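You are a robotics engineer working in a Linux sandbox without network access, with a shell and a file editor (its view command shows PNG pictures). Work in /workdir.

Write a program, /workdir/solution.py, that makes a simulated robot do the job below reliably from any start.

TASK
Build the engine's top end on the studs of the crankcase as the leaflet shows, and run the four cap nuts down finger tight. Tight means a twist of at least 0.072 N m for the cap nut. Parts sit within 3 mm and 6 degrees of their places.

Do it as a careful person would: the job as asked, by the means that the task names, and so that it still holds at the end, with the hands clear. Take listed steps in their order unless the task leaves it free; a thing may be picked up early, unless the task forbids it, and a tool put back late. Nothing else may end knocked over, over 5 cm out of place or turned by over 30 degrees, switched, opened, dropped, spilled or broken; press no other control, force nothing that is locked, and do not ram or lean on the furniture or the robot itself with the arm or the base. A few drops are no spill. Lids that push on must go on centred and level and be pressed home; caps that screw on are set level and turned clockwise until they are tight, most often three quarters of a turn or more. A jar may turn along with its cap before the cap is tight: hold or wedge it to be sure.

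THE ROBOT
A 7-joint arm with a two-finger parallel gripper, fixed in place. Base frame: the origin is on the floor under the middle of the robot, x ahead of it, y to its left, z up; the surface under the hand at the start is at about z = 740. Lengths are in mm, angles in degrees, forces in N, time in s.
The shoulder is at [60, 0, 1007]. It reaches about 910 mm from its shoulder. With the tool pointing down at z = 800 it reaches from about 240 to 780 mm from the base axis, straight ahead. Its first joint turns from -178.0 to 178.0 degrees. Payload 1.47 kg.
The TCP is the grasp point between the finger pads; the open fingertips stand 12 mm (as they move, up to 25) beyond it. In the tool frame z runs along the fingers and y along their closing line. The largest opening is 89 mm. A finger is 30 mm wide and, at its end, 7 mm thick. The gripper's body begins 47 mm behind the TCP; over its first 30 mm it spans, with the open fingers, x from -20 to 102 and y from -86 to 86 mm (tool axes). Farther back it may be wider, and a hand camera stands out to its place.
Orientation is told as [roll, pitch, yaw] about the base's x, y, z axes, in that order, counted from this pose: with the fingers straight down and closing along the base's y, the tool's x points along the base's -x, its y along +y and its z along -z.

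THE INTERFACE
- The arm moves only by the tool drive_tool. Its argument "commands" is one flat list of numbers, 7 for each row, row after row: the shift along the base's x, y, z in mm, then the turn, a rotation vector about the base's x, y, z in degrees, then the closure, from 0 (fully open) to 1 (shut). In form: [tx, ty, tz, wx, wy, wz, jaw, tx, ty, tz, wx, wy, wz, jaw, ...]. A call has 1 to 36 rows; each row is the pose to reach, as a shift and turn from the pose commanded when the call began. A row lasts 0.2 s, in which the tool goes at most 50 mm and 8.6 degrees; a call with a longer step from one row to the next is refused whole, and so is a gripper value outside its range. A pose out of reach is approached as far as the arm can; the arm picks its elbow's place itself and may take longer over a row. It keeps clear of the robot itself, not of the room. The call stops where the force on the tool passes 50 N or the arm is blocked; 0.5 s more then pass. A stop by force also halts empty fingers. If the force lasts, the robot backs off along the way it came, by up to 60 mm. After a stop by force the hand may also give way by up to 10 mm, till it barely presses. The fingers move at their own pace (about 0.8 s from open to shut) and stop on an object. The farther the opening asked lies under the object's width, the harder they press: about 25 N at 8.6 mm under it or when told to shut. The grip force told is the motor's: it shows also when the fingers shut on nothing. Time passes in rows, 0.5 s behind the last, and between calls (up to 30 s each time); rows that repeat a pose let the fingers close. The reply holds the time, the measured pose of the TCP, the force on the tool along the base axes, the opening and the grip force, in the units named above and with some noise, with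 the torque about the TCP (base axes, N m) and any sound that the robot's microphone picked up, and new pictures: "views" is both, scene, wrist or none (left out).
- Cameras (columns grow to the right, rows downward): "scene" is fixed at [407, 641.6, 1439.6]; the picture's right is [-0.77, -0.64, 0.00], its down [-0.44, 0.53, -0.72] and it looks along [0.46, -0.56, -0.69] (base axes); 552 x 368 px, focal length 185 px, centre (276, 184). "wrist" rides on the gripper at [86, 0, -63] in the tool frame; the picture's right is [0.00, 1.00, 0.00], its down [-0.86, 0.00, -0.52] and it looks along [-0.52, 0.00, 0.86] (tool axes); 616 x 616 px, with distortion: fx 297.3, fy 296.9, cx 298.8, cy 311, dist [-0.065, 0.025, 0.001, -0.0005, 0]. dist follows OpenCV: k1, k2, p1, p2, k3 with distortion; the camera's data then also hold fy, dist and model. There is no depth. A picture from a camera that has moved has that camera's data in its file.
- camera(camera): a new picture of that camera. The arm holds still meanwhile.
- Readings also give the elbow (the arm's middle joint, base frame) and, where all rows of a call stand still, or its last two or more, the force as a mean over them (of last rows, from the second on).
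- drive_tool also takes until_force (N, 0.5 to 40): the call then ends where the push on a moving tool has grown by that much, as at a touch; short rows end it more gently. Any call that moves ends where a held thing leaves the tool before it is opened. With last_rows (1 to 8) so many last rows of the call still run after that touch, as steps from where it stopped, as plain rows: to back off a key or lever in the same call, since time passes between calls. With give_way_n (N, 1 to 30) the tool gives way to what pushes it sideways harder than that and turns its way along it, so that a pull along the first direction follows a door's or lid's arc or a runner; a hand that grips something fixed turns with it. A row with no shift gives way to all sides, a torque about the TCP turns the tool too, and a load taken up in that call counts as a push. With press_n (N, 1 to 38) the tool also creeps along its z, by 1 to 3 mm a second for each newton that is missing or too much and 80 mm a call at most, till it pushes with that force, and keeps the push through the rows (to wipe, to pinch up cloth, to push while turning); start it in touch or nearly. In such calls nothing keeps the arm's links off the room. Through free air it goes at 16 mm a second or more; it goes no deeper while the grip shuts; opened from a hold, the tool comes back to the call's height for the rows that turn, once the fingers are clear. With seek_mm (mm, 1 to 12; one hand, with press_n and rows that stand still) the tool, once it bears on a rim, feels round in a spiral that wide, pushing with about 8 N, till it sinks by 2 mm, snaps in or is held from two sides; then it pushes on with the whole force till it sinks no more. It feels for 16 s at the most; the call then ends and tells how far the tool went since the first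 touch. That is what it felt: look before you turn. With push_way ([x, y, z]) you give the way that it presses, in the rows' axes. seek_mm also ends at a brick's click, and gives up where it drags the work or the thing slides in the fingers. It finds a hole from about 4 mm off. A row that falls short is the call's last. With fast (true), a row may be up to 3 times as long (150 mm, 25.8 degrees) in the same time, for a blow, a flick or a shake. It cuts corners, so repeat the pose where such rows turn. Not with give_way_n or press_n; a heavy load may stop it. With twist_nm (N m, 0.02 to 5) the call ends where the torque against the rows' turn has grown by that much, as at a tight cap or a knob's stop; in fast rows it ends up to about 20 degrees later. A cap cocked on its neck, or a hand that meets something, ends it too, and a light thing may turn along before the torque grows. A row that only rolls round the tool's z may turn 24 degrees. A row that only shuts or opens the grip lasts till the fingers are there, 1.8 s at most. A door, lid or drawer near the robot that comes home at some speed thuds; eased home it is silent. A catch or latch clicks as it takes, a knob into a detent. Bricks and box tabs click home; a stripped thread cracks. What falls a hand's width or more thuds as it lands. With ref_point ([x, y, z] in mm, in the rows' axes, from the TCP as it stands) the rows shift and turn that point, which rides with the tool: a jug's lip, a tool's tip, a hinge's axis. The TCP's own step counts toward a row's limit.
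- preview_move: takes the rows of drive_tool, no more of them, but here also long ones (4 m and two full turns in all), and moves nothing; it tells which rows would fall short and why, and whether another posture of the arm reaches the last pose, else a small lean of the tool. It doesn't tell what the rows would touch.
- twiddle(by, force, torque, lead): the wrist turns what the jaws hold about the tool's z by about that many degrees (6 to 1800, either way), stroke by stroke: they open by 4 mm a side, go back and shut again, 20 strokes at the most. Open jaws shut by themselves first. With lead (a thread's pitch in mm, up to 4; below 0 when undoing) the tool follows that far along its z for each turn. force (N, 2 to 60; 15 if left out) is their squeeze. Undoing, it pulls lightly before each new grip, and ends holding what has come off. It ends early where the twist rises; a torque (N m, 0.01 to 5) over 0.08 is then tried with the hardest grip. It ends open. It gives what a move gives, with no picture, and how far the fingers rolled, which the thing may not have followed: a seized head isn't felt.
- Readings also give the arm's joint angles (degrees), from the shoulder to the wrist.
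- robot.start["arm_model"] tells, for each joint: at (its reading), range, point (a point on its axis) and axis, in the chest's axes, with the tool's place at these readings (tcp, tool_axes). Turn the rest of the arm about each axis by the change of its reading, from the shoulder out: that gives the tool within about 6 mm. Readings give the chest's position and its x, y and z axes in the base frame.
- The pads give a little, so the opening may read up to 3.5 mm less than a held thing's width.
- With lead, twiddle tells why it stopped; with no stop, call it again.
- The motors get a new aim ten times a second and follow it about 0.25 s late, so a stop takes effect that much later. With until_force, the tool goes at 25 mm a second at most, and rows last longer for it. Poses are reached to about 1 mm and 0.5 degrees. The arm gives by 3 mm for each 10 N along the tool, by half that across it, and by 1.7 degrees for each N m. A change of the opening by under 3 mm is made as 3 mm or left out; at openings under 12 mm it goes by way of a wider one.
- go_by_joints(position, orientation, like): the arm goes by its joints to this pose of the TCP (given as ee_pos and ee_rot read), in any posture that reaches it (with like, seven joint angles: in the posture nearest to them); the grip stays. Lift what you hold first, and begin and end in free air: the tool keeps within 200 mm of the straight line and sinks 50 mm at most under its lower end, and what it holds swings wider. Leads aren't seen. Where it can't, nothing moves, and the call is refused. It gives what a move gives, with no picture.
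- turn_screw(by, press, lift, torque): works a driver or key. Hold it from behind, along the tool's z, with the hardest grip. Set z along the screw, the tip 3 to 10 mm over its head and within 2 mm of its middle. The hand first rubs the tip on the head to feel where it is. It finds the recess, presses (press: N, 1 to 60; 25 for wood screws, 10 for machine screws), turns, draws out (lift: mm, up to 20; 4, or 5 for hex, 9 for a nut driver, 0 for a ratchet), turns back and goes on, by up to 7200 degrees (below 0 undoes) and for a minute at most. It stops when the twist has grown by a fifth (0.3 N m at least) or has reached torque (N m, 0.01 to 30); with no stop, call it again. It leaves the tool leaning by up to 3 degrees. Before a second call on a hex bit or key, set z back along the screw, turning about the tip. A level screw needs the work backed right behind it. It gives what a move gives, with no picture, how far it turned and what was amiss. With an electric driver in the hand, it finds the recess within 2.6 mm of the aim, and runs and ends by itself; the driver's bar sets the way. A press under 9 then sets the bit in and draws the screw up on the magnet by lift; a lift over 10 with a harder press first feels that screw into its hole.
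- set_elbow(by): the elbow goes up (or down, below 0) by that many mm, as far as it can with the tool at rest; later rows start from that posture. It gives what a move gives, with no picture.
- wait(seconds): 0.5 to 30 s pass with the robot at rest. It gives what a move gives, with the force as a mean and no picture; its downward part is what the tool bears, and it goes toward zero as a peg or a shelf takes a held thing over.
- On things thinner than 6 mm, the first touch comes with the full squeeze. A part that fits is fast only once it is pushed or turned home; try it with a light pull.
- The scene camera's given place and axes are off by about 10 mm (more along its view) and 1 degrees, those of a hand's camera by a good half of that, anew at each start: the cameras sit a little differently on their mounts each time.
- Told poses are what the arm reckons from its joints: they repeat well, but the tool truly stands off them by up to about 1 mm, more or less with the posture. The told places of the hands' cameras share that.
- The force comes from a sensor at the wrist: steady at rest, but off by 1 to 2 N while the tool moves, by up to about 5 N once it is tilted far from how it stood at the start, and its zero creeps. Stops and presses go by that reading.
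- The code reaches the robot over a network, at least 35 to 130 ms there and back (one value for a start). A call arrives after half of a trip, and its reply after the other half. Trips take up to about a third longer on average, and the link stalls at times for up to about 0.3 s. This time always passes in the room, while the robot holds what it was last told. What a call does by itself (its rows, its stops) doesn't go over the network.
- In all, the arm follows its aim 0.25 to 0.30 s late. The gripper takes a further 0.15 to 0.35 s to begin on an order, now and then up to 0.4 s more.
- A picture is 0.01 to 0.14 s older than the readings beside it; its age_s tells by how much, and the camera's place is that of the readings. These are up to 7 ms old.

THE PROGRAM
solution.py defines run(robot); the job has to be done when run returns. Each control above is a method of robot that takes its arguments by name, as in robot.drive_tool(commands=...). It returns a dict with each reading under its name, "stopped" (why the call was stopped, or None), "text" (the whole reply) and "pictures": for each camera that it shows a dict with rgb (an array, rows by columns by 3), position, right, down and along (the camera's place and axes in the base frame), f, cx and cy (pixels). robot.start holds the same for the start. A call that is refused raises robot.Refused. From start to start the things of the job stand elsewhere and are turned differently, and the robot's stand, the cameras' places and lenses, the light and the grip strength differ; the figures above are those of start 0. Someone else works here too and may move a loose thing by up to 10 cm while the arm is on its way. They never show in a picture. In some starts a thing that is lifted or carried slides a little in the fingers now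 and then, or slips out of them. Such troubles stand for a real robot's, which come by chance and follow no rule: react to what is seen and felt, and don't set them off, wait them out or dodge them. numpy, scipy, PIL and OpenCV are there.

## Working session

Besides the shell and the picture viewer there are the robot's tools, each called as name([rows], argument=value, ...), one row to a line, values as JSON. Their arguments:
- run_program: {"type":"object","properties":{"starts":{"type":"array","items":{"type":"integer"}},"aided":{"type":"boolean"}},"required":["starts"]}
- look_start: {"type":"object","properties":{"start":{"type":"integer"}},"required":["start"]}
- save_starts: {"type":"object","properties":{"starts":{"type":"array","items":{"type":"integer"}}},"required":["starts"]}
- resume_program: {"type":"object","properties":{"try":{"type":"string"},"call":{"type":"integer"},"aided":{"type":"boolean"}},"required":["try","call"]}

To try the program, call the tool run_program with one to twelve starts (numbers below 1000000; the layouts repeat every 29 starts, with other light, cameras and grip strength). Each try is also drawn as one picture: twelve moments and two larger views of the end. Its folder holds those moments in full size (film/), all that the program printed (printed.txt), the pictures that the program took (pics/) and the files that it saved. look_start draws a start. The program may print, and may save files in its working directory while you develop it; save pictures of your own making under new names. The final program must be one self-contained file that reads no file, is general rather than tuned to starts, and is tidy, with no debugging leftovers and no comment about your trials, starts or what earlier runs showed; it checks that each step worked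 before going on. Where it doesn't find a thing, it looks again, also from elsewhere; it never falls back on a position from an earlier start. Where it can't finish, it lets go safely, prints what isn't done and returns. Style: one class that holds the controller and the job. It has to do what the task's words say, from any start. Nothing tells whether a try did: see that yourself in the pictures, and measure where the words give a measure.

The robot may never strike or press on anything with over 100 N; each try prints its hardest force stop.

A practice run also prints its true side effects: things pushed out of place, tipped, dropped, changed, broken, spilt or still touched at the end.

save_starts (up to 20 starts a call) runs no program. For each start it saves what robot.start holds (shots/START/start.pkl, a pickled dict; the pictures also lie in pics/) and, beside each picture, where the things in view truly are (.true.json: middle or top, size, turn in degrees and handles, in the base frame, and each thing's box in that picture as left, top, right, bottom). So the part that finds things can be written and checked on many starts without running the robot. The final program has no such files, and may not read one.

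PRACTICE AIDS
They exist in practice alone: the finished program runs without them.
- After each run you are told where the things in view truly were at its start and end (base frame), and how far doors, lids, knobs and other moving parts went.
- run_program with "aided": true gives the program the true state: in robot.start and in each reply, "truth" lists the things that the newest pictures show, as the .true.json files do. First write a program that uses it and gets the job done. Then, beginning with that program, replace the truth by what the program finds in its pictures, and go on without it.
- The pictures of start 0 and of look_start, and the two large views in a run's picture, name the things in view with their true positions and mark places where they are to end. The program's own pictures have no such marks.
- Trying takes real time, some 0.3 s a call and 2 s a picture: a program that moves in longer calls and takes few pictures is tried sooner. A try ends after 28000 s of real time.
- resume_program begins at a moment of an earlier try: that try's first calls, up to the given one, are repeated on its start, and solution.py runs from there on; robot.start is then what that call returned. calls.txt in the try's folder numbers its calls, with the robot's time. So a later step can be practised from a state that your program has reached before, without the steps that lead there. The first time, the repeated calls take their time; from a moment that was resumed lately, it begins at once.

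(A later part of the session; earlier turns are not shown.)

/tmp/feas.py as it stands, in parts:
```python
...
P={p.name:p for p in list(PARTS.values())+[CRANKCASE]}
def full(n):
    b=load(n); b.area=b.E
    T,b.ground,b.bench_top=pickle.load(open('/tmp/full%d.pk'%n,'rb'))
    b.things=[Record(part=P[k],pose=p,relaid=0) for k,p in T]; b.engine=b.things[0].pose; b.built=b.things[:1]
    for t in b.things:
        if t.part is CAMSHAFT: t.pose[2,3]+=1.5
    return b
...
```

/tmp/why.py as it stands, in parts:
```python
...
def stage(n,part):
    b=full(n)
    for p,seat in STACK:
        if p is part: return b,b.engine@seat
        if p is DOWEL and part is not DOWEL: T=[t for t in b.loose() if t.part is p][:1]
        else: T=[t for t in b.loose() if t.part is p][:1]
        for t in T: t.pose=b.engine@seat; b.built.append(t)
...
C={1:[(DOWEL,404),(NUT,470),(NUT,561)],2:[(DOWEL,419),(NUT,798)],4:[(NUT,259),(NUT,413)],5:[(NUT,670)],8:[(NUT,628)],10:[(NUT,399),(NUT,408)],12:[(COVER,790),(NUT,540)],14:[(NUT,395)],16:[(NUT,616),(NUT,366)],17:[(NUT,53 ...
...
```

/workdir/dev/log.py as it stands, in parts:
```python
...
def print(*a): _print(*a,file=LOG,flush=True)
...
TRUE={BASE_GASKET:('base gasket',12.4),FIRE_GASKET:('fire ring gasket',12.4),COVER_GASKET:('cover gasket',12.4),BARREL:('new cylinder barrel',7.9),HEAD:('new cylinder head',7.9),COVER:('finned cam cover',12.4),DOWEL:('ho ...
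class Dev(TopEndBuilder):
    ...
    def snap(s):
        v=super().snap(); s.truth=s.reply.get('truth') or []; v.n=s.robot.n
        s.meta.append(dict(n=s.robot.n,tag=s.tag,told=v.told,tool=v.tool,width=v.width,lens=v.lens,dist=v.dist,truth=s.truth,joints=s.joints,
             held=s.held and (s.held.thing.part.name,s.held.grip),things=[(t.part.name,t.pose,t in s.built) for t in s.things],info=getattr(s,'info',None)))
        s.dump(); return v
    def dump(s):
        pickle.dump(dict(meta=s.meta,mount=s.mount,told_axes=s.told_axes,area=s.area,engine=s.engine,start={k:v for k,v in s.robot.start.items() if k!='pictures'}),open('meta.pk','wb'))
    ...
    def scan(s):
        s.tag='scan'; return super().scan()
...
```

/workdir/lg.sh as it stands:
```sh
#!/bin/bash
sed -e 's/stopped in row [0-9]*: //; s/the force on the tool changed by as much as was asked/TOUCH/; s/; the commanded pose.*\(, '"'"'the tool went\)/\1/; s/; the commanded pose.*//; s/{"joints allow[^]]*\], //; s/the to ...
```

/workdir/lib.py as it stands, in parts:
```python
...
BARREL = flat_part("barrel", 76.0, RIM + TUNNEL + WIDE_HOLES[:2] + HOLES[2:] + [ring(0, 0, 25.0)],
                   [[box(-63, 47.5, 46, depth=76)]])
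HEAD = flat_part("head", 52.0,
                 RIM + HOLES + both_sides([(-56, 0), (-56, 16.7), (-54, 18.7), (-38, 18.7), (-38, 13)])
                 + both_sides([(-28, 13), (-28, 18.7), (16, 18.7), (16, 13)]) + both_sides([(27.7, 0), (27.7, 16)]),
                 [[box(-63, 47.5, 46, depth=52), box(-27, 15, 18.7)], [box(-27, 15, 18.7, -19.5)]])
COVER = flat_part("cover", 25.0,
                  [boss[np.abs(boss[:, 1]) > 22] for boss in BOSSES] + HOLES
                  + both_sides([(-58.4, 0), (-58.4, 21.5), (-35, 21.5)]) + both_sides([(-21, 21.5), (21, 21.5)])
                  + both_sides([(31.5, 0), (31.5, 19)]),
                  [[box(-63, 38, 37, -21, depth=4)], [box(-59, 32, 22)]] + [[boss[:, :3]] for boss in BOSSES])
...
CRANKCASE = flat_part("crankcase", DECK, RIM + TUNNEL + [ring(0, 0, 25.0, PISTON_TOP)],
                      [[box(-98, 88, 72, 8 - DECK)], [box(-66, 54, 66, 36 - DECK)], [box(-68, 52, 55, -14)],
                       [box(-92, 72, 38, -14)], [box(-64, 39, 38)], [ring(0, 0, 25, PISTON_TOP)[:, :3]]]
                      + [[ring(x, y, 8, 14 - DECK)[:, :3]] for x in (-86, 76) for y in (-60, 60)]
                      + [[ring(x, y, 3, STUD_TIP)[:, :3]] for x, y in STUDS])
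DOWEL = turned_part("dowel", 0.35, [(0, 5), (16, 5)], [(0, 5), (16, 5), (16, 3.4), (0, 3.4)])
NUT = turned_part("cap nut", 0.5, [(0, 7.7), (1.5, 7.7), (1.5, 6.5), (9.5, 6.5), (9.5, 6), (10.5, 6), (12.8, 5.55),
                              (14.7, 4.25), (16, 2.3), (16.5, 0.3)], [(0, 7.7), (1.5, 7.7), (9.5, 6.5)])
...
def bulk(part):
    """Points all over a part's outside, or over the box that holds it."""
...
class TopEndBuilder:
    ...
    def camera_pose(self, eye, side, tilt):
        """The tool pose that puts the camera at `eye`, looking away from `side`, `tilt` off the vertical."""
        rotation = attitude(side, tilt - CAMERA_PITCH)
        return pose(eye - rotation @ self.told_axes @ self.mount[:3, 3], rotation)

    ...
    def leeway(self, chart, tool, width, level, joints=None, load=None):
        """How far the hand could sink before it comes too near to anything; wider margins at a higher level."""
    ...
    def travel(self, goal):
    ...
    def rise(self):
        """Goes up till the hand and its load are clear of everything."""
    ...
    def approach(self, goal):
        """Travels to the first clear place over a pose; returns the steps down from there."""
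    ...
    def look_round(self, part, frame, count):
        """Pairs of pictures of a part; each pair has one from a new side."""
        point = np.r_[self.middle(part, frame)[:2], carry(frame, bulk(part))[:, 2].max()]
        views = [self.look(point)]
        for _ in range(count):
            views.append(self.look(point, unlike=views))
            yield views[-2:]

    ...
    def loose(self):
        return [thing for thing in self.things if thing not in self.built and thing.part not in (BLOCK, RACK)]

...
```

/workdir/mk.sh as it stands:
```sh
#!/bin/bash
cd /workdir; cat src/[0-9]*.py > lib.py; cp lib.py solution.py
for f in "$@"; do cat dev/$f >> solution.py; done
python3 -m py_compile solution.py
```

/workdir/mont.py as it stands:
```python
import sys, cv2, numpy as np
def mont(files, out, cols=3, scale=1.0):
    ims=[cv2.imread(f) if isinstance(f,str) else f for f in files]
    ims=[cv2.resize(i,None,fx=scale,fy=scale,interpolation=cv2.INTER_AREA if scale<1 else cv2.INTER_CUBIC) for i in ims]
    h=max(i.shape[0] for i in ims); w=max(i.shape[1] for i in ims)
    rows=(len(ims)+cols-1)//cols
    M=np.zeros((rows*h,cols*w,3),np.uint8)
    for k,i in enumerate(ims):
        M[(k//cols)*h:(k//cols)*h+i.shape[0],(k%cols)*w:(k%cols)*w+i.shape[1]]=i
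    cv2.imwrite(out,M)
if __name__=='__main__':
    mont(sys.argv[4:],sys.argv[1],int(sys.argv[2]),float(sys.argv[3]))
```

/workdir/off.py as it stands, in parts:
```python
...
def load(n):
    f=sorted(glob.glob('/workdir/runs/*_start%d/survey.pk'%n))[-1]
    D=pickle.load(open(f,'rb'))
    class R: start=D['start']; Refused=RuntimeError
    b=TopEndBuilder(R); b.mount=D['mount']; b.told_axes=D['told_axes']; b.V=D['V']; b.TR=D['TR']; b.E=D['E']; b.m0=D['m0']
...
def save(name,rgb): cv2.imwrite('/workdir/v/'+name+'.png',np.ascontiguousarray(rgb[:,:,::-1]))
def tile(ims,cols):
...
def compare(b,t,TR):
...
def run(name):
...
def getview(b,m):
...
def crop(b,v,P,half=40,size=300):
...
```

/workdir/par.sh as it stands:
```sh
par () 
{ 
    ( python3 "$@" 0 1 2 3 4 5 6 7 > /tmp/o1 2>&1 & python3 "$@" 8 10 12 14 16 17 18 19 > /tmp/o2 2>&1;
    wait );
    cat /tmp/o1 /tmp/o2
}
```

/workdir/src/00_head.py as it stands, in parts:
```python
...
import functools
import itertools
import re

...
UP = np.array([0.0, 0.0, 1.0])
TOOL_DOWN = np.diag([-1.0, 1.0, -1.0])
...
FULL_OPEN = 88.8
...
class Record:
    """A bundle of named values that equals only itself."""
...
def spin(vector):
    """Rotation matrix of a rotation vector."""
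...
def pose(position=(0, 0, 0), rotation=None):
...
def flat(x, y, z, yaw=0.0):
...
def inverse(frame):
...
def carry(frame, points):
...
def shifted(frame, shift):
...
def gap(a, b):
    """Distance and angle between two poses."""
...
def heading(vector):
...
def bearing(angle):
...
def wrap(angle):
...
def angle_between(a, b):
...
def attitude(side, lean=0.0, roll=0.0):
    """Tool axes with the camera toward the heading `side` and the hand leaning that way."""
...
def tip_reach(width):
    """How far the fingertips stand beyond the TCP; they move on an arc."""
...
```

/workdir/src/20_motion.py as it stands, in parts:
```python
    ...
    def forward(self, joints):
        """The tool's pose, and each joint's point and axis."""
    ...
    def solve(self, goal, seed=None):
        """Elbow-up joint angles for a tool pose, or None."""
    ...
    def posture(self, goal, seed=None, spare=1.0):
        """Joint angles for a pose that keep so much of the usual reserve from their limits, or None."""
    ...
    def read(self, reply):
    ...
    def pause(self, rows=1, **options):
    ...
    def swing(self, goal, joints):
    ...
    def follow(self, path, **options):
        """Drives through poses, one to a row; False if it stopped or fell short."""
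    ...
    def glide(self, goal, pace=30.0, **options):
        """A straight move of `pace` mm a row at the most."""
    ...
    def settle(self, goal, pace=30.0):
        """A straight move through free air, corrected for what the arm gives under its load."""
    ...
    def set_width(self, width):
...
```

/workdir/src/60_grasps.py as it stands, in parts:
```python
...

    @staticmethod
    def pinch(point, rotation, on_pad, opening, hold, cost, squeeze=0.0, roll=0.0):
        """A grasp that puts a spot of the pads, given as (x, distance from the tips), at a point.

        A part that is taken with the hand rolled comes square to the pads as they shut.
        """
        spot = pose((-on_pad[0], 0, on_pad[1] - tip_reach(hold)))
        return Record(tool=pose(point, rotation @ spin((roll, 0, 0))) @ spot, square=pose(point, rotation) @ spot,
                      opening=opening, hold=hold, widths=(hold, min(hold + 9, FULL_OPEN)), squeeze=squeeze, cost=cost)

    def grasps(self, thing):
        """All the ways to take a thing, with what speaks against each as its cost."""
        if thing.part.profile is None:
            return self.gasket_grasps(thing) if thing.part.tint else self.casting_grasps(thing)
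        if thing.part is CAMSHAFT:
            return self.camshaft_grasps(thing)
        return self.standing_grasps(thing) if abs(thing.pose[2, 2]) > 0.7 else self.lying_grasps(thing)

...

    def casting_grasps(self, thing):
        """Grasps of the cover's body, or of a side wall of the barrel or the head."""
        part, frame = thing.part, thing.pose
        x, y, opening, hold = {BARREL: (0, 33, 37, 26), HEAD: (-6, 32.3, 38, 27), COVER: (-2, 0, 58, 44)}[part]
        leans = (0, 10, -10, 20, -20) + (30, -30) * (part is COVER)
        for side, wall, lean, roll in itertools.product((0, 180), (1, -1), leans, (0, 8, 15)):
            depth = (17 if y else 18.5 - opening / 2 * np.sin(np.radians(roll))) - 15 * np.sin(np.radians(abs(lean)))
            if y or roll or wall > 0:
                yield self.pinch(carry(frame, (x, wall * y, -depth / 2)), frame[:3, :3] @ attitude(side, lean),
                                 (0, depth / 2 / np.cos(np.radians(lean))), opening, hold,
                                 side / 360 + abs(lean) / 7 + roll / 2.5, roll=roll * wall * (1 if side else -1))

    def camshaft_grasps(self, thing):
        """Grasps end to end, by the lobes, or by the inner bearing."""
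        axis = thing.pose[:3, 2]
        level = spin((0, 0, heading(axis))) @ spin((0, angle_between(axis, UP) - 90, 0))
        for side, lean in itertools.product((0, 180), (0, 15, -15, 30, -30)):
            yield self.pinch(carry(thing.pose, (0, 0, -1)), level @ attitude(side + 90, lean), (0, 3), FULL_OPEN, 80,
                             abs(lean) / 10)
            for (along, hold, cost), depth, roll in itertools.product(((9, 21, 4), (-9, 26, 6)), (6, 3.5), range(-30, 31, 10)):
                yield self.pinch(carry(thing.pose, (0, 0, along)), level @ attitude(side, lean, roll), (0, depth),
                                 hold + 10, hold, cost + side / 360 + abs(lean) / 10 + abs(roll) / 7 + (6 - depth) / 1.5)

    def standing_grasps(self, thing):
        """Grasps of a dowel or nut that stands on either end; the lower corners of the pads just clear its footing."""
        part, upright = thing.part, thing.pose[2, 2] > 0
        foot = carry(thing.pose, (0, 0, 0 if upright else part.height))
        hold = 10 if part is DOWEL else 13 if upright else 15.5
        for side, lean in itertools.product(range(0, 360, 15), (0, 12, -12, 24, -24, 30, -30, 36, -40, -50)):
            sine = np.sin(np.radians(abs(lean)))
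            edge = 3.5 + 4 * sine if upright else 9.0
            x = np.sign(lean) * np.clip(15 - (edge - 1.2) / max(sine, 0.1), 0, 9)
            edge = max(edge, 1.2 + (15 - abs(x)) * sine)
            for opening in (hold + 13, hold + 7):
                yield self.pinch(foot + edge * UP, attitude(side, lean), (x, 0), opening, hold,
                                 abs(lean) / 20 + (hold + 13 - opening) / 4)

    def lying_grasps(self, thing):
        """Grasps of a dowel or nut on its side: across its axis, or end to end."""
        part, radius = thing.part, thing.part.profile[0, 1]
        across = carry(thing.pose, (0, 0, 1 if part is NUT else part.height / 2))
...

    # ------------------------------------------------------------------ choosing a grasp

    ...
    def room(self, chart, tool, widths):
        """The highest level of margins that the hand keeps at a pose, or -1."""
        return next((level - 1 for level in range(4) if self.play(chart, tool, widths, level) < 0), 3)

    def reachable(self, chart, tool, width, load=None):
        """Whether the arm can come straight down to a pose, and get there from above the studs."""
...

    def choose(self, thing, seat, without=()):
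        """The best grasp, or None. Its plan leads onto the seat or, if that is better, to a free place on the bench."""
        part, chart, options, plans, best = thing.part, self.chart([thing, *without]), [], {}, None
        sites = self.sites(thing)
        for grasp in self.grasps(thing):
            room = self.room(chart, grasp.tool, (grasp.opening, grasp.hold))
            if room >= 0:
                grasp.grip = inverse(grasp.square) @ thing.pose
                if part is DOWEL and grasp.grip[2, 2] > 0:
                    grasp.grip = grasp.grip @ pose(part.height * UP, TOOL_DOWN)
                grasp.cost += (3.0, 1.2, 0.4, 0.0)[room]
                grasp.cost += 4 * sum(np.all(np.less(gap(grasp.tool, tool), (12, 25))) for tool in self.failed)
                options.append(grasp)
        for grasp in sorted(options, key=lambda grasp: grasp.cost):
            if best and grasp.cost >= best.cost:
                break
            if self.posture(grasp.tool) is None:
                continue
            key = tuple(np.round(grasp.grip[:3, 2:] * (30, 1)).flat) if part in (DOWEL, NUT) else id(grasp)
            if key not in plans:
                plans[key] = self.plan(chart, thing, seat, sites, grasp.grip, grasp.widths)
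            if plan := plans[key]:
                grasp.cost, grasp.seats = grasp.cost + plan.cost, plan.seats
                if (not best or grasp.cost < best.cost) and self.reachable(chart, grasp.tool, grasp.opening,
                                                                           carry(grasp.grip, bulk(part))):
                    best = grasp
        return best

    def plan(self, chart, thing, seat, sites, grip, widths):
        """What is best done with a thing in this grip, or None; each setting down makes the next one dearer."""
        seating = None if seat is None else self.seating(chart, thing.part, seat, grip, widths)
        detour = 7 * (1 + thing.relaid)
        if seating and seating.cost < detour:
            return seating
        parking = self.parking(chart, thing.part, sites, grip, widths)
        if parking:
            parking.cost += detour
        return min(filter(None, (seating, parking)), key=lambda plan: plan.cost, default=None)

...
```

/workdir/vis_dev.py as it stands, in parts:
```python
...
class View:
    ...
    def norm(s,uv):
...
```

View /workdir/v/m.png

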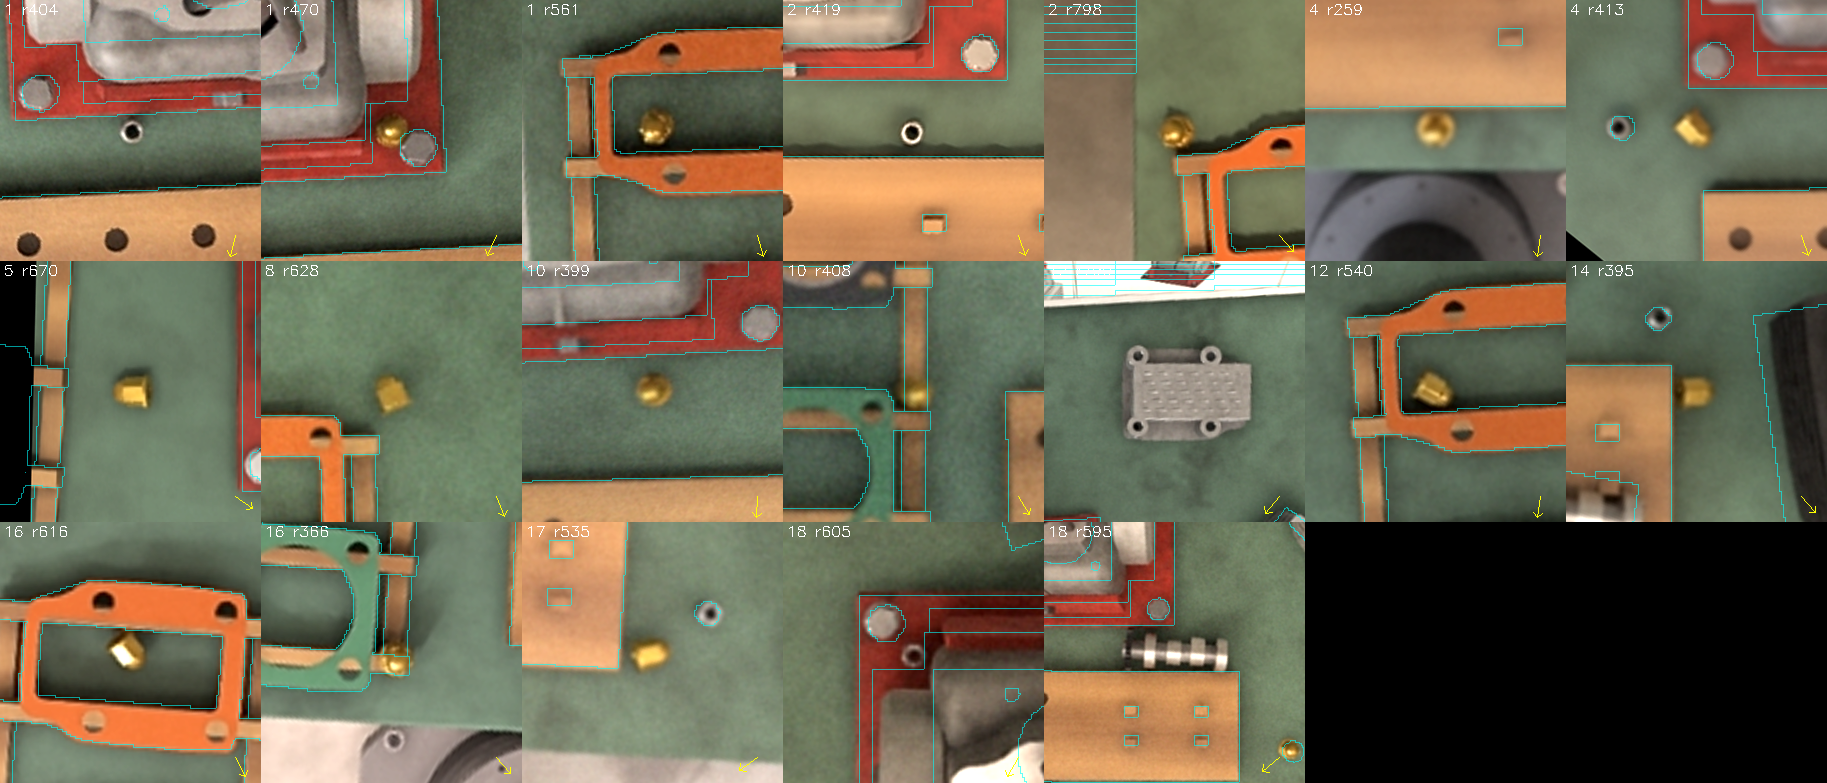

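```bash
cd /workdir; cat > /tmp/a.py <<'E'
import sys; sys.path.insert(0,'/workdir')
from off import *
ims=[]
b=run('028_start3')
V=[getview(b,m) for m in b.M[:22]]
E=b.engine; C=carry(E,(0,0,-50))
for v in V:
    e=carry(inverse(E),v.eye[:3,3]); print(v.n,e.round(),end=' ')
for k in (4,6,7,9,10,13,14,15):
    v=V[k]; im,d=crop(b,v,C,115,440); im[:]=np.clip(im*1.3,0,255); ims.append(im)
save('m',tile(ims,4))
E
python3 /tmp/a.py
```

```text
1 [ -90. -259.  405.] 3 [112. -19. 397.] 5 [-140. -123.  397.] 7 [-286. -353.  397.] 10 [-239.  -31.  286.] 12 [-303.  174.  286.] 14 [-12. 191. 286.] 17 [-160. -143.  286.] 20 [137. -93. 286.] 22 [ 34. 136. 286.] 25 [346. 120. 286.] 27 [ 186. -115.  286.] 31 [112. -46. 291.] 33 [ 56. 107. 290.] 35 [-98.  51. 290.] 37 [ -41. -103.  291.] 40 [ 124. -252.  102.] 42 [ 159. -103.  101.] 47 [ 115. -254.   42.] 59 [ 21. 150. 219.] 71 [ 29. 158. 232.] 75 [ 80. -65. 194.] 
```

View /workdir/v/m.png

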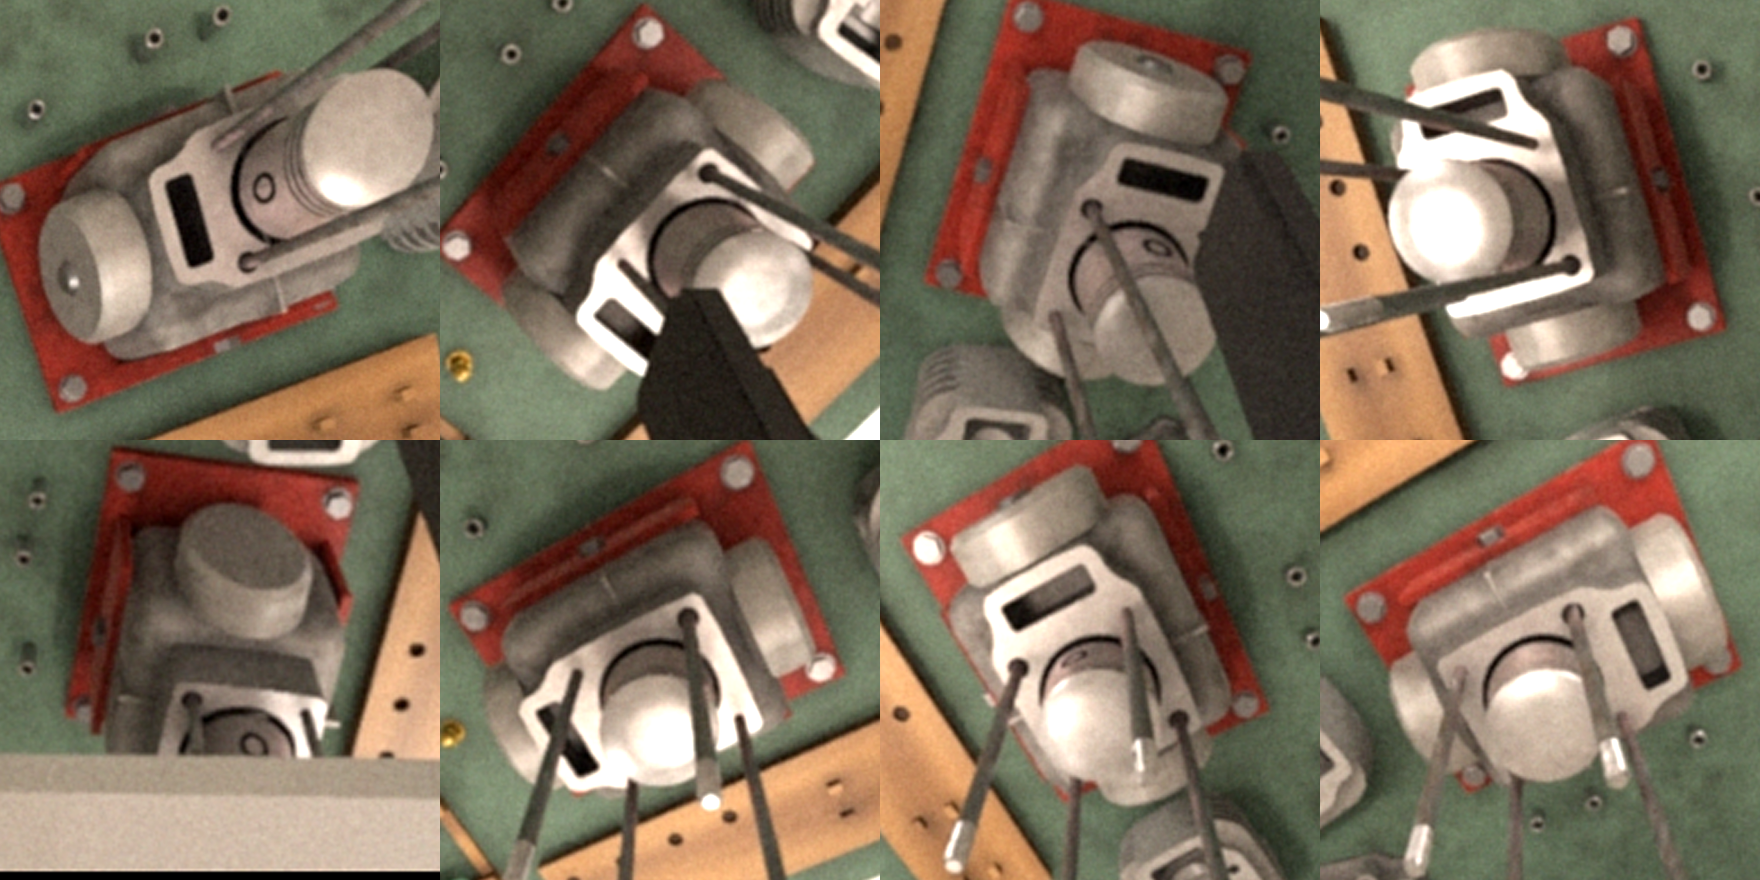

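```bash
cd /workdir; cat > dev/probe.py <<'E'

def restore(b,name,k):
    D=pickle.load(open('/workdir/runs/%s/meta.pk'%name,'rb')); b.mount,b.told_axes,b.area,b.engine=D['mount'],D['told_axes'],D['area'],D['engine']
    b.ground,b.bench_top=pickle.load(open('/workdir/runs/%s/ground.pk'%name,'rb')); BY={p.name:p for p in list(TRUE)+[CRANKCASE]}
    m=D['meta'][k]; b.things=[Record(part=BY[k],pose=p,relaid=0) for k,p,_ in m['things']]; b.built=[t for t,(_,_,x) in zip(b.things,m['things']) if x]
def run(robot):
  try:
    b=Dev(robot); restore(b,'028_start0',16); b.engine=flat(480,200.3,840,-90); E=shifted(b.engine,-100*UP); out=[]
    g=b.camera_pose(np.array([450,100,1230.]),30,8); b.swing(g,b.solve(g)); b.set_width(0)
    chart=b.chart([b.things[0]])
    def tool(c,d,lean):
        return pose(carry(E,c),E[:3,:3]@attitude(d+180,-lean))@pose((15,0,-tip_reach(0)))
    def probe(A,B):
        if b.posture(B) is None or b.leeway(chart,B,0,0)<0: print('skip'); return
        b.settle(A); ok=b.glide(B,2,until_force=3); b.pause(2)
        out.append((A,b.tool,b.force,ok)); print(ok,carry(inverse(E)@b.tool,[(-15,0,tip_reach(0)),(15,0,tip_reach(0))]).ravel(),E[:3,:3].T@b.force); pickle.dump((E,out),open('probe.pk','wb'))
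        b.settle(A)
    for sx,face in ((1,52),(-1,-68)):
        d=0 if sx>0 else 180
        b.travel(tool((face+sx*60,0,270),d,55)); b.settle(tool((face+sx*60,0,60),d,55))
        print('end',sx)
        for y,z in ((0,10),(0,40),(0,64),(26,10),(36,10),(46,10),(46,40),(46,62),(54,16),(62,16),(-46,10)):
            probe(tool((face+sx*60,y,z),d,55),tool((face+sx*8,y,z),d,55))
        print('flank'); b.settle(tool((face+sx*60,70,60),d,55))
        for x,z in ((21,16),(21,40),(21,56)):
            probe(tool((face+sx*x,66,z),d,55),tool((face+sx*x,20,z),d,55))
        print('top'); b.settle(tool((face+sx*40,66,100),d,55))
        for x,y in ((22,60),):
            probe(tool((face+sx*x,y,30),d,55),tool((face+sx*x,y,5),d,55))
        b.settle(tool((face+sx*60,60,100),d,55)); b.settle(tool((face+sx*40,0,110),d,55))
        probe(tool((face+sx*16,0,105),d,55),tool((face+sx*16,0,60),d,55))
        b.settle(tool((face+sx*60,0,270),d,55))
    print('side')
    b.travel(tool((0,110,270),90,55))
    for x,z in ((0,10),(-40,10),(-40,25),(-40,45),(-40,62),(30,45),(56,16),(-72,16)):
        probe(tool((x,100,z),90,55),tool((x,55,z),90,55))
    b.settle(tool((0,110,270),90,55))
  except Exception: print(traceback.format_exc())
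E
./mk.sh log.py probe.py
```

```text
(no output)
```

run_program(starts=[0], aided=true)

```text
start 0: the program ran to its end; ended at 96 s after 75 calls; force stops 0; side effects: none; picture: runs/030_start0/film.png
truly, at the start (base frame, mm): new cylinder barrel middle [326.0, -33.0, 778.0], turned -77.0 degrees; new cylinder head middle [500.0, -31.0, 766.0], turned -102.0 degrees; finned cam cover middle [627.0, -59.0, 752.0], turned -102.0 degrees; base gasket middle [302.0, 451.0, 753.0], turned -91.0 degrees; fire ring gasket middle [414.0, 450.0, 753.0], turned -91.0 degrees; cover gasket middle [526.0, 448.0, 753.0], turned -91.0 degrees; hollow dowel middle [635.0, 160.0, 748.0], turned -62.0 degrees; hollow dowel middle [591.0, 335.0, 748.0], turned -40.0 degrees; hollow dowel middle [613.0, 268.0, 748.0], turned 28.0 degrees; hollow dowel middle [267.0, 281.0, 748.0], turned 21.0 degrees; new camshaft middle [493.0, 78.0, 755.0], turned -14.0 degrees; cap nut middle [609.0, 471.0, 748.0], turned 132.0 degrees; cap nut middle [591.0, 211.0, 748.0], turned 117.0 degrees; cap nut middle [586.0, 77.0, 748.0], turned 155.0 degrees; spark plug box middle [365.0, -225.0, 750.0], turned -6.0 degrees; piston ring box middle [480.0, -225.0, 748.0], turned -86.0 degrees
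truly, at the end (base frame, mm): new cylinder barrel middle [326.0, -33.0, 778.0], turned -77.0 degrees; new cylinder head middle [509.0, -29.0, 766.0], turned -103.0 degrees; finned cam cover middle [627.0, -59.0, 752.0], turned -102.0 degrees; base gasket middle [302.0, 451.0, 753.0], turned -91.0 degrees; fire ring gasket middle [414.0, 450.0, 753.0], turned -91.0 degrees; cover gasket middle [526.0, 448.0, 753.0], turned -91.0 degrees; hollow dowel middle [635.0, 160.0, 748.0], turned -62.0 degrees; hollow dowel middle [591.0, 335.0, 748.0], turned -40.0 degrees; hollow dowel middle [613.0, 268.0, 748.0], turned 28.0 degrees; hollow dowel middle [267.0, 281.0, 748.0], turned 21.0 degrees; new camshaft middle [467.0, 68.0, 755.0], turned 0.0 degrees; cap nut middle [609.0, 471.0, 748.0], turned 132.0 degrees; cap nut middle [591.0, 211.0, 748.0], turned 117.0 degrees; cap nut middle [586.0, 77.0, 748.0], turned 155.0 degrees; dowel block middle [330.0, 207.0, 749.0], turned -90.0 degrees; top end leaflet middle [807.0, -34.0, 873.0], turned -90.0 degrees
```

```bash
cd /workdir; ./lg.sh runs/030_start0/log.txt | cut -c1-120; tail -5 runs/030_start0/moves.txt | cut -c1-220
```

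```text
end 1
skip
      #10 drive z806.8 F[0.0, -0.7, -0.2] w0.0 TOUCH
False [91.2 -0.6 40.5 73.9 -0.6 65. ] [ 0.5 -0.1 -0.3]
      #18 drive z830.6 F[-0.7, -1.5, 1.6] w0.0 TOUCH
False [85.1 -0.1 64.  67.7 -0.2 88.5] [ 0.3  0.  -0.2]
skip
skip
skip
      #26 drive z806.3 F[0.7, -0.5, 0.1] w0.0 TOUCH
False [68.7 46.4 40.  51.6 46.4 64.7] [0.2 0.7 0. ]
      #34 drive z828.6 F[-0.1, -0.3, 0.1] w0.0 TOUCH
False [63.1 46.2 62.2 45.8 46.2 86.7] [0.3 0.  0. ]
skip
skip
      #41 drive z786.2 F[-0.2, 0.4, 0.0] w0.0 TOUCH
False [116.  -36.3  19.7  97.8 -37.1  43.5] [-0.2 -0.2  0. ]
flank
skip
      #49 drive z807.2 F[0.7, 0.1, -0.3] w0.0 TOUCH
False [72.9 45.3 41.  55.6 45.2 65.5] [ 0.3  0.9 -0.1]
      #56 drive z822.9 F[0.8, -1.0, -0.3] w0.0 TOUCH
False [74.2 36.5 56.9 56.9 36.5 81.4] [ 1.5  2.1 -0.5]
top
skip
      #71 drive z850.4 F[-0.1, -0.3, 0.7] w0.0 TOUCH
False [ 68.2   0.2  84.2  51.1   0.2 108.9] [-0.2  0.1 -0.2]
Traceback (most recent call last):
  File "solution.py", line 1713, in run
    b.travel(tool((face+sx*60,0,270),d,55)); b.settle(tool((face+sx*60,0,60),d,55))
    ~~~~~~~~^^^^^^^^^^^^^^^^^^^^^^^^^^^^^^^
  File "solution.py", line 993, in travel
    up, across, down = self.route(goal)
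                       ~~~~~~~~~~^^^^^^
  File "solution.py", line 986, in route
    across = self.crossing(up[-1], down[-1])
  File "solution.py", line 962, in crossing
    errors = [step.tool @ inverse(self.forward(step.joints)[0]) for step in (start, end)]
                                  ~~~~~~~~~~~~^^^^^^^^^^^^^
  File "solution.py", line 330, in forward
    for point, axis, angle in zip(self.arm.points, self.arm.axes, joints - self.arm.at):
                                                                  ~~~~~~~^~~~~~~~~~~~~
TypeError: unsupported operand type(s) for -: 'NoneType' and 'float'

stopped in row 13: the force on the tool changed by as much as was asked; the commanded pose now lies on the row's line, as far along as the tool got
72 drive_tool 2 {} t 93.0 [480.2, 120.7, 850.4] [0.1, 55.2, -89.9] F [0.07, 0.19, -0.22] w 0.0 20.0 q [-14.0, 13.6, 7.0, 132.3, 62.3, 64.4, -141.6]
73 drive_tool 1 {} t 93.8 [479.3, 121.4, 871.4] [-0.1, 54.5, -90.1] F [0.1, 0.2, -0.1] w 0.0 19.8 q [-13.8, 10.1, 6.9, 132.7, 60.9, 65.5, -138.3]
74 drive_tool 1 {} t 94.5 [480.5, 121.3, 871.2] [0.0, 55.2, -89.9] F [0.4, 0.2, -0.5] w 0.0 19.4 q [-14.1, 10.7, 6.9, 132.3, 61.3, 66.1, -138.9]
75 drive_tool 6 {} t 96.3 [479.9, 77.3, 1035.7] [0.1, 54.9, -90.1] F [0.3, 0.3, -0.5] w 0.0 20.1 q [-18.1, -4.3, 2.1, 122.4, 52.3, 85.8, -121.8]
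```

```bash
cd /workdir; python3 - <<'E'
s=open('src/60_grasps.py').read()
a=s.index('    @staticmethod\n    def pinch'); b=s.index('    def grasps(')
s=s[:a]+'''    @staticmethod
    def pinch(point, rotation, on_pad, opening, hold, cost, squeeze=0.0, roll=0.0, skew=0.0):
        """A grasp that puts a spot of the pads, given as (x, distance from the tips), at a point.

        A part that is taken with the hand rolled or skewed comes square to the pads as they shut.
        The hand may stay higher by `spare`, and the pads will still cover the point.
        """
        x, depth = on_pad
        askew = spin(skew * UP) @ rotation @ spin((roll, 0, 0))
        down = -askew[2]
        spare = min((depth - 1) / down[2], (13 - x * np.sign(down[0])) / (abs(down[0]) + 1e-6))
        spot = pose((-x, 0, depth + hold / 2 * abs(down[1]) - tip_reach(hold)))
        return Record(tool=pose(point, askew) @ spot, square=pose(point, rotation) @ spot, spare=max(spare, 0.0),
                      opening=opening, hold=hold, widths=(hold, min(hold + 9, FULL_OPEN)), squeeze=squeeze, cost=cost,
                      exact=not (roll or skew))

'''+s[b:]
a=s.index('    def casting_grasps'); b=s.index('    # ------------------------------------------------------------------ choosing')
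s=s[:a]+'''    def casting_grasps(self, thing):
        """Grasps of the cover's body, or of a side wall of the barrel or the head."""
        part, frame = thing.part, thing.pose
        x, y, opening, hold = {BARREL: (0, 33, 37, 26), HEAD: (-6, 32.3, 38, 27), COVER: (-2, 0, 58, 44)}[part]
        leans = (0, 10, -10, 20, -20) + (30, -30, -40) * (part is COVER)
        for side, wall, lean, roll in itertools.product((0, 180), (1, -1), leans, (0, 8, 15) + (22,) * (part is COVER)):
            depth = 17 - 15 * np.sin(np.radians(abs(lean))) - hold / 2 * np.sin(np.radians(roll))
            key = np.clip(depth / 2, 3, 7)
            if y or roll or wall > 0:
                yield self.pinch(carry(frame, (x, wall * y, -key)), frame[:3, :3] @ attitude(side, lean),
                                 (lean / 6, max(depth - key, 2) + abs(lean) / 10), opening, hold,
                                 side / 360 + abs(lean) / 7 + roll / 2.5, roll=roll * wall * (1 if side else -1))

    def camshaft_grasps(self, thing):
        """Grasps end to end, by the lobes, or by the inner bearing."""
        axis = thing.pose[:3, 2]
        level = spin((0, 0, heading(axis))) @ spin((0, angle_between(axis, UP) - 90, 0))
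        for side, lean in itertools.product((0, 180), (0, 15, -15, 30, -30, -45)):
            for x, roll in itertools.product((0, 8, -8), (0, 6, -6)):
                yield self.pinch(carry(thing.pose, (0, 0, -1)), level @ attitude(side + 90, lean), (x, 3), FULL_OPEN, 80,
                                 abs(lean) / 10 + abs(x) / 6 + abs(roll) / 3, roll=roll)
            for (along, hold, cost), roll in itertools.product(((9, 21, 4), (-9, 26, 6)), range(-30, 31, 10)):
                for opening in (hold + 10, hold + 6):
                    yield self.pinch(carry(thing.pose, (0, 0, along)), level @ attitude(side, lean, roll), (0, 6), opening,
                                     hold, cost + side / 360 + abs(lean) / 10 + abs(roll) / 7 + (hold + 10 - opening) / 3)

    def standing_grasps(self, thing):
        """Grasps of a dowel or nut that stands on either end."""
        part, upright = thing.part, thing.pose[2, 2] > 0
        foot = carry(thing.pose, (0, 0, 0 if upright else part.height))
        key, reach, hold = (11.5, 8, 10) if part is DOWEL else (7.5, 4, 13) if upright else (14, 5, 15.5)
        for side, lean, x, roll, play in itertools.product(range(0, 360, 15), (0, 12, -12, 24, -24, 30, -30, 36, -40, -50, -60),
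                                                           (0, 6, -6, 11, -11), (0, 12, -12, 24, -24), (13, 7)):
            if x * lean > -150 and (play < 10 or not roll):
                yield self.pinch(foot + key * UP, attitude(side, lean), (x, reach * np.cos(np.radians(lean))),
                                 hold + play + abs(roll) / 6, hold,
                                 abs(lean) / 20 + abs(x) / 15 + abs(roll) / 5 + (13 - play) / 4, roll=roll)

    def lying_grasps(self, thing):
        """Grasps of a dowel or nut on its side: across its axis, or end to end."""
        part, radius = thing.part, thing.part.profile[0, 1]
        middle, axis = self.middle(part, thing.pose), heading(thing.pose[:3, 2])
        cloud = carry(thing.pose, bulk(part))
        for turn, skew in itertools.product((0, 180, 90, 270), (0, 15, -15, 30, -30, 45, -45)):
            hold = part.height if turn % 180 else 2 * radius
            point = middle if turn % 180 or part is DOWEL else carry(thing.pose, (0, 0, 2))
            closing = bearing(axis + turn + skew + 90)
            spread = (cloud - point) @ closing
            point = point + closing * (spread.min() + spread.max()) / 2
            for lean, x, roll, play in itertools.product((0, 15, -15, 25, -25, 35, -35, -45, -55), (0, 6, -6, 11, -11),
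                                                         (0, 10, -10), (12, 6)):
                if x * lean > -150 and (play < 10 or not roll):
                    yield self.pinch(point, attitude(axis + turn, lean), (x, min(4.0, radius - 1.5)), np.ptp(spread) + play,
                                     hold, abs(lean) / 40 + abs(x) / 15 + abs(roll) / 4 + abs(skew) / 10 + (12 - play) / 4
                                     + turn % 180 / 90, roll=roll, skew=skew)

'''+s[b:]
a=s.index('    def choose('); b=s.index('    def plan(')
s=s[:a]+'''    def fit_in(self, chart, thing, grasp):
        """Raises a grasp clear of what is under it, and adds to its cost; False if there is no room for it."""
        widths = grasp.opening, grasp.hold
        lift = max(0.0, 0.5 - self.play(chart, grasp.tool, widths, 0))
        if lift > grasp.spare + 0.5:
            return False
        grasp.tool = shifted(grasp.tool, lift * UP)
        grasp.grip = inverse(shifted(grasp.square, lift * UP)) @ thing.pose
        if thing.part is DOWEL and grasp.grip[2, 2] > 0:
            grasp.grip = grasp.grip @ pose(DOWEL.height * UP, TOOL_DOWN)
        grasp.cost += 3 * lift / (grasp.spare + 1) + (3.0, 1.2, 0.4, 0.0)[self.room(chart, grasp.tool, widths)]
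        grasp.cost += 4 * sum(np.all(np.less(gap(grasp.tool, tool), (12, 25))) for tool in self.failed)
        return True

    def choose(self, thing, seat, without=()):
        """The best grasp, or None. Its plan leads onto the seat or, if that is better, to a free place on the bench."""
        part, chart, sites = thing.part, self.chart([thing, *without]), self.sites(thing)
        queue = sorted((grasp.cost, rank, grasp, False) for rank, grasp in enumerate(self.grasps(thing)))
        plans, best, tried = {}, None, 0
        while queue and not (best and (queue[0][0] >= best.cost or tried > 40)):
            _, rank, grasp, fitted = heapq.heappop(queue)
            if not fitted:
                if self.fit_in(chart, thing, grasp):
                    heapq.heappush(queue, (grasp.cost, rank, grasp, True))
                continue
            if self.posture(grasp.tool) is None:
                continue
            direct = grasp.exact or part not in (DOWEL, NUT)
            key = (direct, *np.round(grasp.grip[:3, 2:] * (30, 0.7)).flat) if part in (DOWEL, NUT) else rank
            if key not in plans:
                plans[key] = self.plan(chart, thing, seat if direct else None, sites, grasp.grip, grasp.widths)
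                tried += best is not None
            if plan := plans[key]:
                grasp.cost, grasp.seats = grasp.cost + plan.cost, plan.seats
                if (not best or grasp.cost < best.cost) and self.reachable(chart, grasp.tool, grasp.opening,
                                                                           carry(grasp.grip, bulk(part))):
                    best = grasp
        return best

'''+s[b:]
s=s.replace("return next((level - 1 for level in range(4) if self.play(chart, tool, widths, level) < 0), 3)","return next((level - 1 for level in (1, 2, 3) if self.play(chart, tool, widths, level) < 0), 3)")
s=s.replace('"""The highest level of margins that the hand keeps at a pose, or -1."""','"""The highest level of margins that the hand keeps at a pose that is free."""')
open('src/60_grasps.py','w').write(s)
s=open('src/00_head.py').read().replace('import itertools\n','import heapq\nimport itertools\n'); open('src/00_head.py','w').write(s)
E
./mk.sh; cat > /tmp/why2.py <<'E'
from why import *
def show(g):
    if g is None: return 'NONE'
    lean,roll=np.degrees(np.arcsin(g.tool[2,:2])); return 'lean %.0f roll %.0f open %.0f grip %s cost %.1f %s'%(-lean,roll,g.opening,g.grip[:3,3],g.cost,g.seats)
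for n in map(int,sys.argv[1:]):
    for part,r in C.get(n,[]):
        b,seat=stage(n,part) if part is not DOWEL else (full(n),None)
        t=min((t for t in b.loose() if t.part is part),key=lambda t:abs(np.linalg.norm((t.pose[:3,3]-b.shoulder)[:2])-r))
        d,q=compare(b,t,b.TR)
        if part is NUT and q['tilt']<20: t.pose=pose(np.r_[q['centre'][:2],q['foot_top_z'][0]])
        t0=time.time(); print(n,r,part.name,show(b.choose(t,seat)),'%.0fs'%(time.time()-t0),flush=True)
E
. ./par.sh; cd /tmp; par why2.py
```

```text
1 404 dowel NONE 3s
1 470 cap nut NONE 3s
1 561 cap nut lean -0 roll 0 open 26 grip [-6.   0.  28.4] cost 10.4 False 4s
2 419 dowel lean 36 roll 0 open 23 grip [17.8 -0.  27.7] cost 10.8 False 5s
2 798 cap nut lean -24 roll 0 open 26 grip [-14.1   0.   28.1] cost 10.2 False 5s
4 259 cap nut lean 12 roll 0 open 26 grip [12.6  0.  28.4] cost 8.8 False 4s
4 413 cap nut lean -0 roll 0 open 23 grip [-11.    7.7  19.8] cost 15.2 False 6s
5 670 cap nut lean 15 roll 0 open 28 grip [-1.7 -0.1 22.2] cost 12.0 False 6s
8 628 cap nut lean -0 roll 0 open 27 grip [-13.    0.   20.7] cost 12.3 False 6s
10 399 cap nut lean 12 roll 0 open 20 grip [-8.9  0.  31.1] cost 13.2 False 3s
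10 408 cap nut lean -0 roll 0 open 26 grip [-11.    0.   28.4] cost 9.0 False 5s
12 790 cover NONE 0s
12 540 cap nut lean 35 roll 0 open 25 grip [ 9.2  1.8 25. ] cost 21.9 False 2s
14 395 cap nut lean -0 roll 0 open 27 grip [-13.    0.   20.7] cost 13.6 False 2s
16 616 cap nut lean 25 roll 0 open 31 grip [13.2 -6.8 22.5] cost 23.5 False 2s
16 366 cap nut lean -0 roll 0 open 26 grip [ 0.   0.  28.4] cost 0.0 True 1s
17 535 cap nut lean -0 roll 0 open 28 grip [-13.    0.1  20.7] cost 13.8 False 5s
18 605 dowel NONE 2s
18 595 camshaft lean -0 roll -3 open 89 grip [ 0.  -1.1 12. ] cost 8.1 True 0s
```

```bash
cd /tmp; cat > a.py <<'E'
from why import *
b,seat=stage(12,COVER); t=[t for t in b.loose() if t.part is COVER][0]; chart=b.chart([t]); print('yaw rel',wrap(heading(t.pose[:3,0])-heading(t.pose[:3,3]-b.shoulder)))
for g in b.grasps(t):
    if b.fit_in(chart,t,g) and (q:=b.posture(g.tool)) is not None:
        lean,roll=np.degrees(np.arcsin(g.tool[2,:2])); _,P,A=b.forward(q)
        print('lean %.0f roll %.0f cost %.1f armlee %.0f'%(-lean,roll,g.cost,b.leeway(chart,g.tool,g.opening,0,q)),q.round(),carry(inverse(b.engine),P[5]),b.reachable(chart,g.tool,g.opening))
print(carry(inverse(b.engine),b.shoulder))
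E
python3 a.py
```

```text
yaw rel 126.82099630829254
lean 0 roll 22 cost 11.0 armlee -23 [   1.   74.    0.   38.   18.   52. -139.] [ 86.8  26.8 143.7] False
lean 10 roll 15 cost 7.6 armlee -42 [   4.   71.    0.   43.    2.   48. -130.] [ 58.7  47.1 143.9] False
lean 10 roll 22 cost 12.7 armlee -63 [   4.   65.    0.   57.   10.   35. -137.] [ 52.8  26.6 132. ] False
lean 20 roll 8 cost 6.1 armlee -35 [   7.   71.   -0.   42.  -15.   49. -117.] [ 32.2  69.  143.2] False
lean 20 roll 14 cost 8.9 armlee -68 [   6.   64.   -0.   58.  -12.   34. -120.] [ 32.6  41.3 129.1] False
lean 20 roll 21 cost 14.2 armlee -87 [   5.   61.   -0.   67.   -4.   23. -127.] [ 29.7  19.7 114.3] False
lean 30 roll 0 cost 4.3 armlee -30 [  11.   80.   -0.   27.  -30.   60. -108.] [  1.4 101.8 137.6] False
lean 30 roll 7 cost 7.5 armlee -53 [   9.   66.   -0.   55.  -32.   39. -103.] [ 11.4  63.9 130. ] False
lean 30 roll 13 cost 10.3 armlee -83 [   7.   62.   -0.   65.  -33.   26. -103.] [ 18.6  34.2 116.5] False
lean 30 roll 19 cost 14.8 armlee -98 [   4.   60.   -0.   72.  -33.   15. -104.] [ 25.9   7.7 101.1] False
lean -0 roll -22 cost 11.5 armlee -23 [ 1. 74.  0. 38. 18. 52. 41.] [ 86.7  26.8 143.7] False
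lean -10 roll -15 cost 8.1 armlee -42 [ 4. 71.  0. 43.  2. 48. 50.] [ 58.7  47.1 143.9] False
lean -10 roll -22 cost 13.2 armlee -63 [ 4. 65.  0. 57. 10. 35. 43.] [ 52.7  26.6 132. ] False
lean -20 roll -8 cost 6.6 armlee -35 [  7.  71.  -0.  42. -16.  49.  63.] [ 32.2  69.  143.2] False
lean -20 roll -14 cost 9.4 armlee -68 [  6.  64.  -0.  58. -12.  34.  60.] [ 32.6  41.3 129.1] False
lean -20 roll -21 cost 14.7 armlee -87 [ 5. 61. -0. 67. -4. 23. 53.] [ 29.7  19.7 114.3] False
lean -30 roll -0 cost 4.8 armlee -30 [ 11.  80.  -0.  27. -30.  60.  72.] [  1.3 101.8 137.6] False
lean -30 roll -7 cost 8.0 armlee -53 [  9.  66.  -0.  55. -32.  39.  77.] [ 11.4  64.  130. ] False
lean -30 roll -13 cost 10.8 armlee -83 [  7.  62.  -0.  65. -33.  26.  77.] [ 18.6  34.2 116.5] False
lean -30 roll -19 cost 15.3 armlee -98 [  4.  60.  -0.  72. -33.  15.  76.] [ 25.9   7.6 101.2] False
lean -40 roll -0 cost 6.2 armlee -30 [ 13.  72.  -0.  45. -46.  51.  87.] [-17.9  99.4 123.6] False
lean -40 roll -6 cost 9.4 armlee -73 [ 10.  64.  -0.  61. -52.  36.  93.] [ -5.   62.9 118.9] False
lean -40 roll -12 cost 12.2 armlee -91 [  7.  61.  -0.  68. -58.  25.  99.] [  9.8  33.7 110.1] False
lean -40 roll -17 cost 15.6 armlee -102 [  4.  60.  -0.  71. -67.  15. 105.] [ 28.1   8.1 102.4] False
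[-357.6 -437.5  166.8]
```

```bash
cd /workdir; python3 - <<'E'
s=open('dev/probe.py').read(); k=s.index('def run(robot)')
open('dev/restore.py','w').write(s[:k])
open('dev/probe.py','w').write('''
def run(robot):
  try:
    b=Dev(robot); restore(b,'028_start0',16); b.engine=flat(480,200.3,840,-90); E=shifted(b.engine,-100*UP); out=[]
    g=b.camera_pose(np.array([450,100,1230.]),30,8); b.swing(g,b.solve(g)); b.set_width(0)
    def tool(c):
        return pose(carry(E,c),E[:3,:3]@spin((25,0,0))@attitude(0))@pose((0,0,-tip_reach(0)))
    def probe(A,B):
        b.settle(A); ok=b.glide(B,2,until_force=3); b.pause(2)
        print(ok,carry(inverse(E)@b.tool,[(0,-7,tip_reach(0)),(0,7,tip_reach(0))]).ravel(),E[:3,:3].T@b.force); b.settle(A)
    b.travel(tool((-35,-85,270))); b.settle(tool((-35,-85,60)))
    for z in (14,24,34,44): probe(tool((-35,-85,z)),tool((-35,-55,z)))
    probe(tool((-35,-65,60)),tool((-35,-65,15)))
    b.settle(tool((0,-85,60))); probe(tool((0,-85,18)),tool((0,-55,18)))
    b.settle(tool((0,-85,200)))
    def show(name):
        b.snap(); print([(t['centre'],t['tilt']) for t in b.truth if t['name']==name])
    def drag(part,xy,way,lean,press,length=35):
        t=min((t for t in b.things if t.part is part),key=lambda t:np.linalg.norm(t.pose[:2,3]-xy))
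        top=carry(t.pose,(-12,0,0) if part is COVER else (0,0,part.height))
        R=attitude(way+90,0,lean); T=pose(top,R)@pose((0,0,-tip_reach(0)))
        b.follow(b.approach(shifted(T,8*UP))); b.settle(b.aim); b.tag='drag'; show(TRUE[part][0])
        b.glide(shifted(T,-4*UP),1.5,until_force=2); b.pause(2); print('touch',b.tool[2,3]-T[2,3],b.force)
        b.aim=b.tool; b.glide(shifted(b.aim,-press*UP),2); b.pause(2); print('press',b.force)
        for k in range(3):
            b.glide(shifted(b.aim,length/3*bearing(way)),3,until_force=12); print('  F',b.force,b.tool[:3,3]-T[:3,3])
        b.rise(); show(TRUE[part][0])
    drag(DOWEL,(267,281),100,0,1.5)
    drag(DOWEL,(635,160),-20,15,1.0)
    drag(DOWEL,(591,335),60,-15,2.5)
    drag(NUT,(586,77),0,0,1.5)
    drag(NUT,(591,211),0,15,1.5,25)
    drag(COVER,(627,-59),-100,15,2.5,45)
    b.scans=1; V=b.scan(); b.tag='lying'
    for t in [t for v in [b.meta[-k]['truth'] for k in range(1,9)] for t in v if t['name']=='hollow dowel' and t['tilt']>45]:
        if t['centre'] not in out:
            out.append(t['centre']); list(b.look_round(DOWEL,pose(np.array(t['centre'])-10*UP),2))
  except Exception: print(traceback.format_exc())
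''')
E
./mk.sh log.py restore.py probe.py
```

```text
(no output)
```

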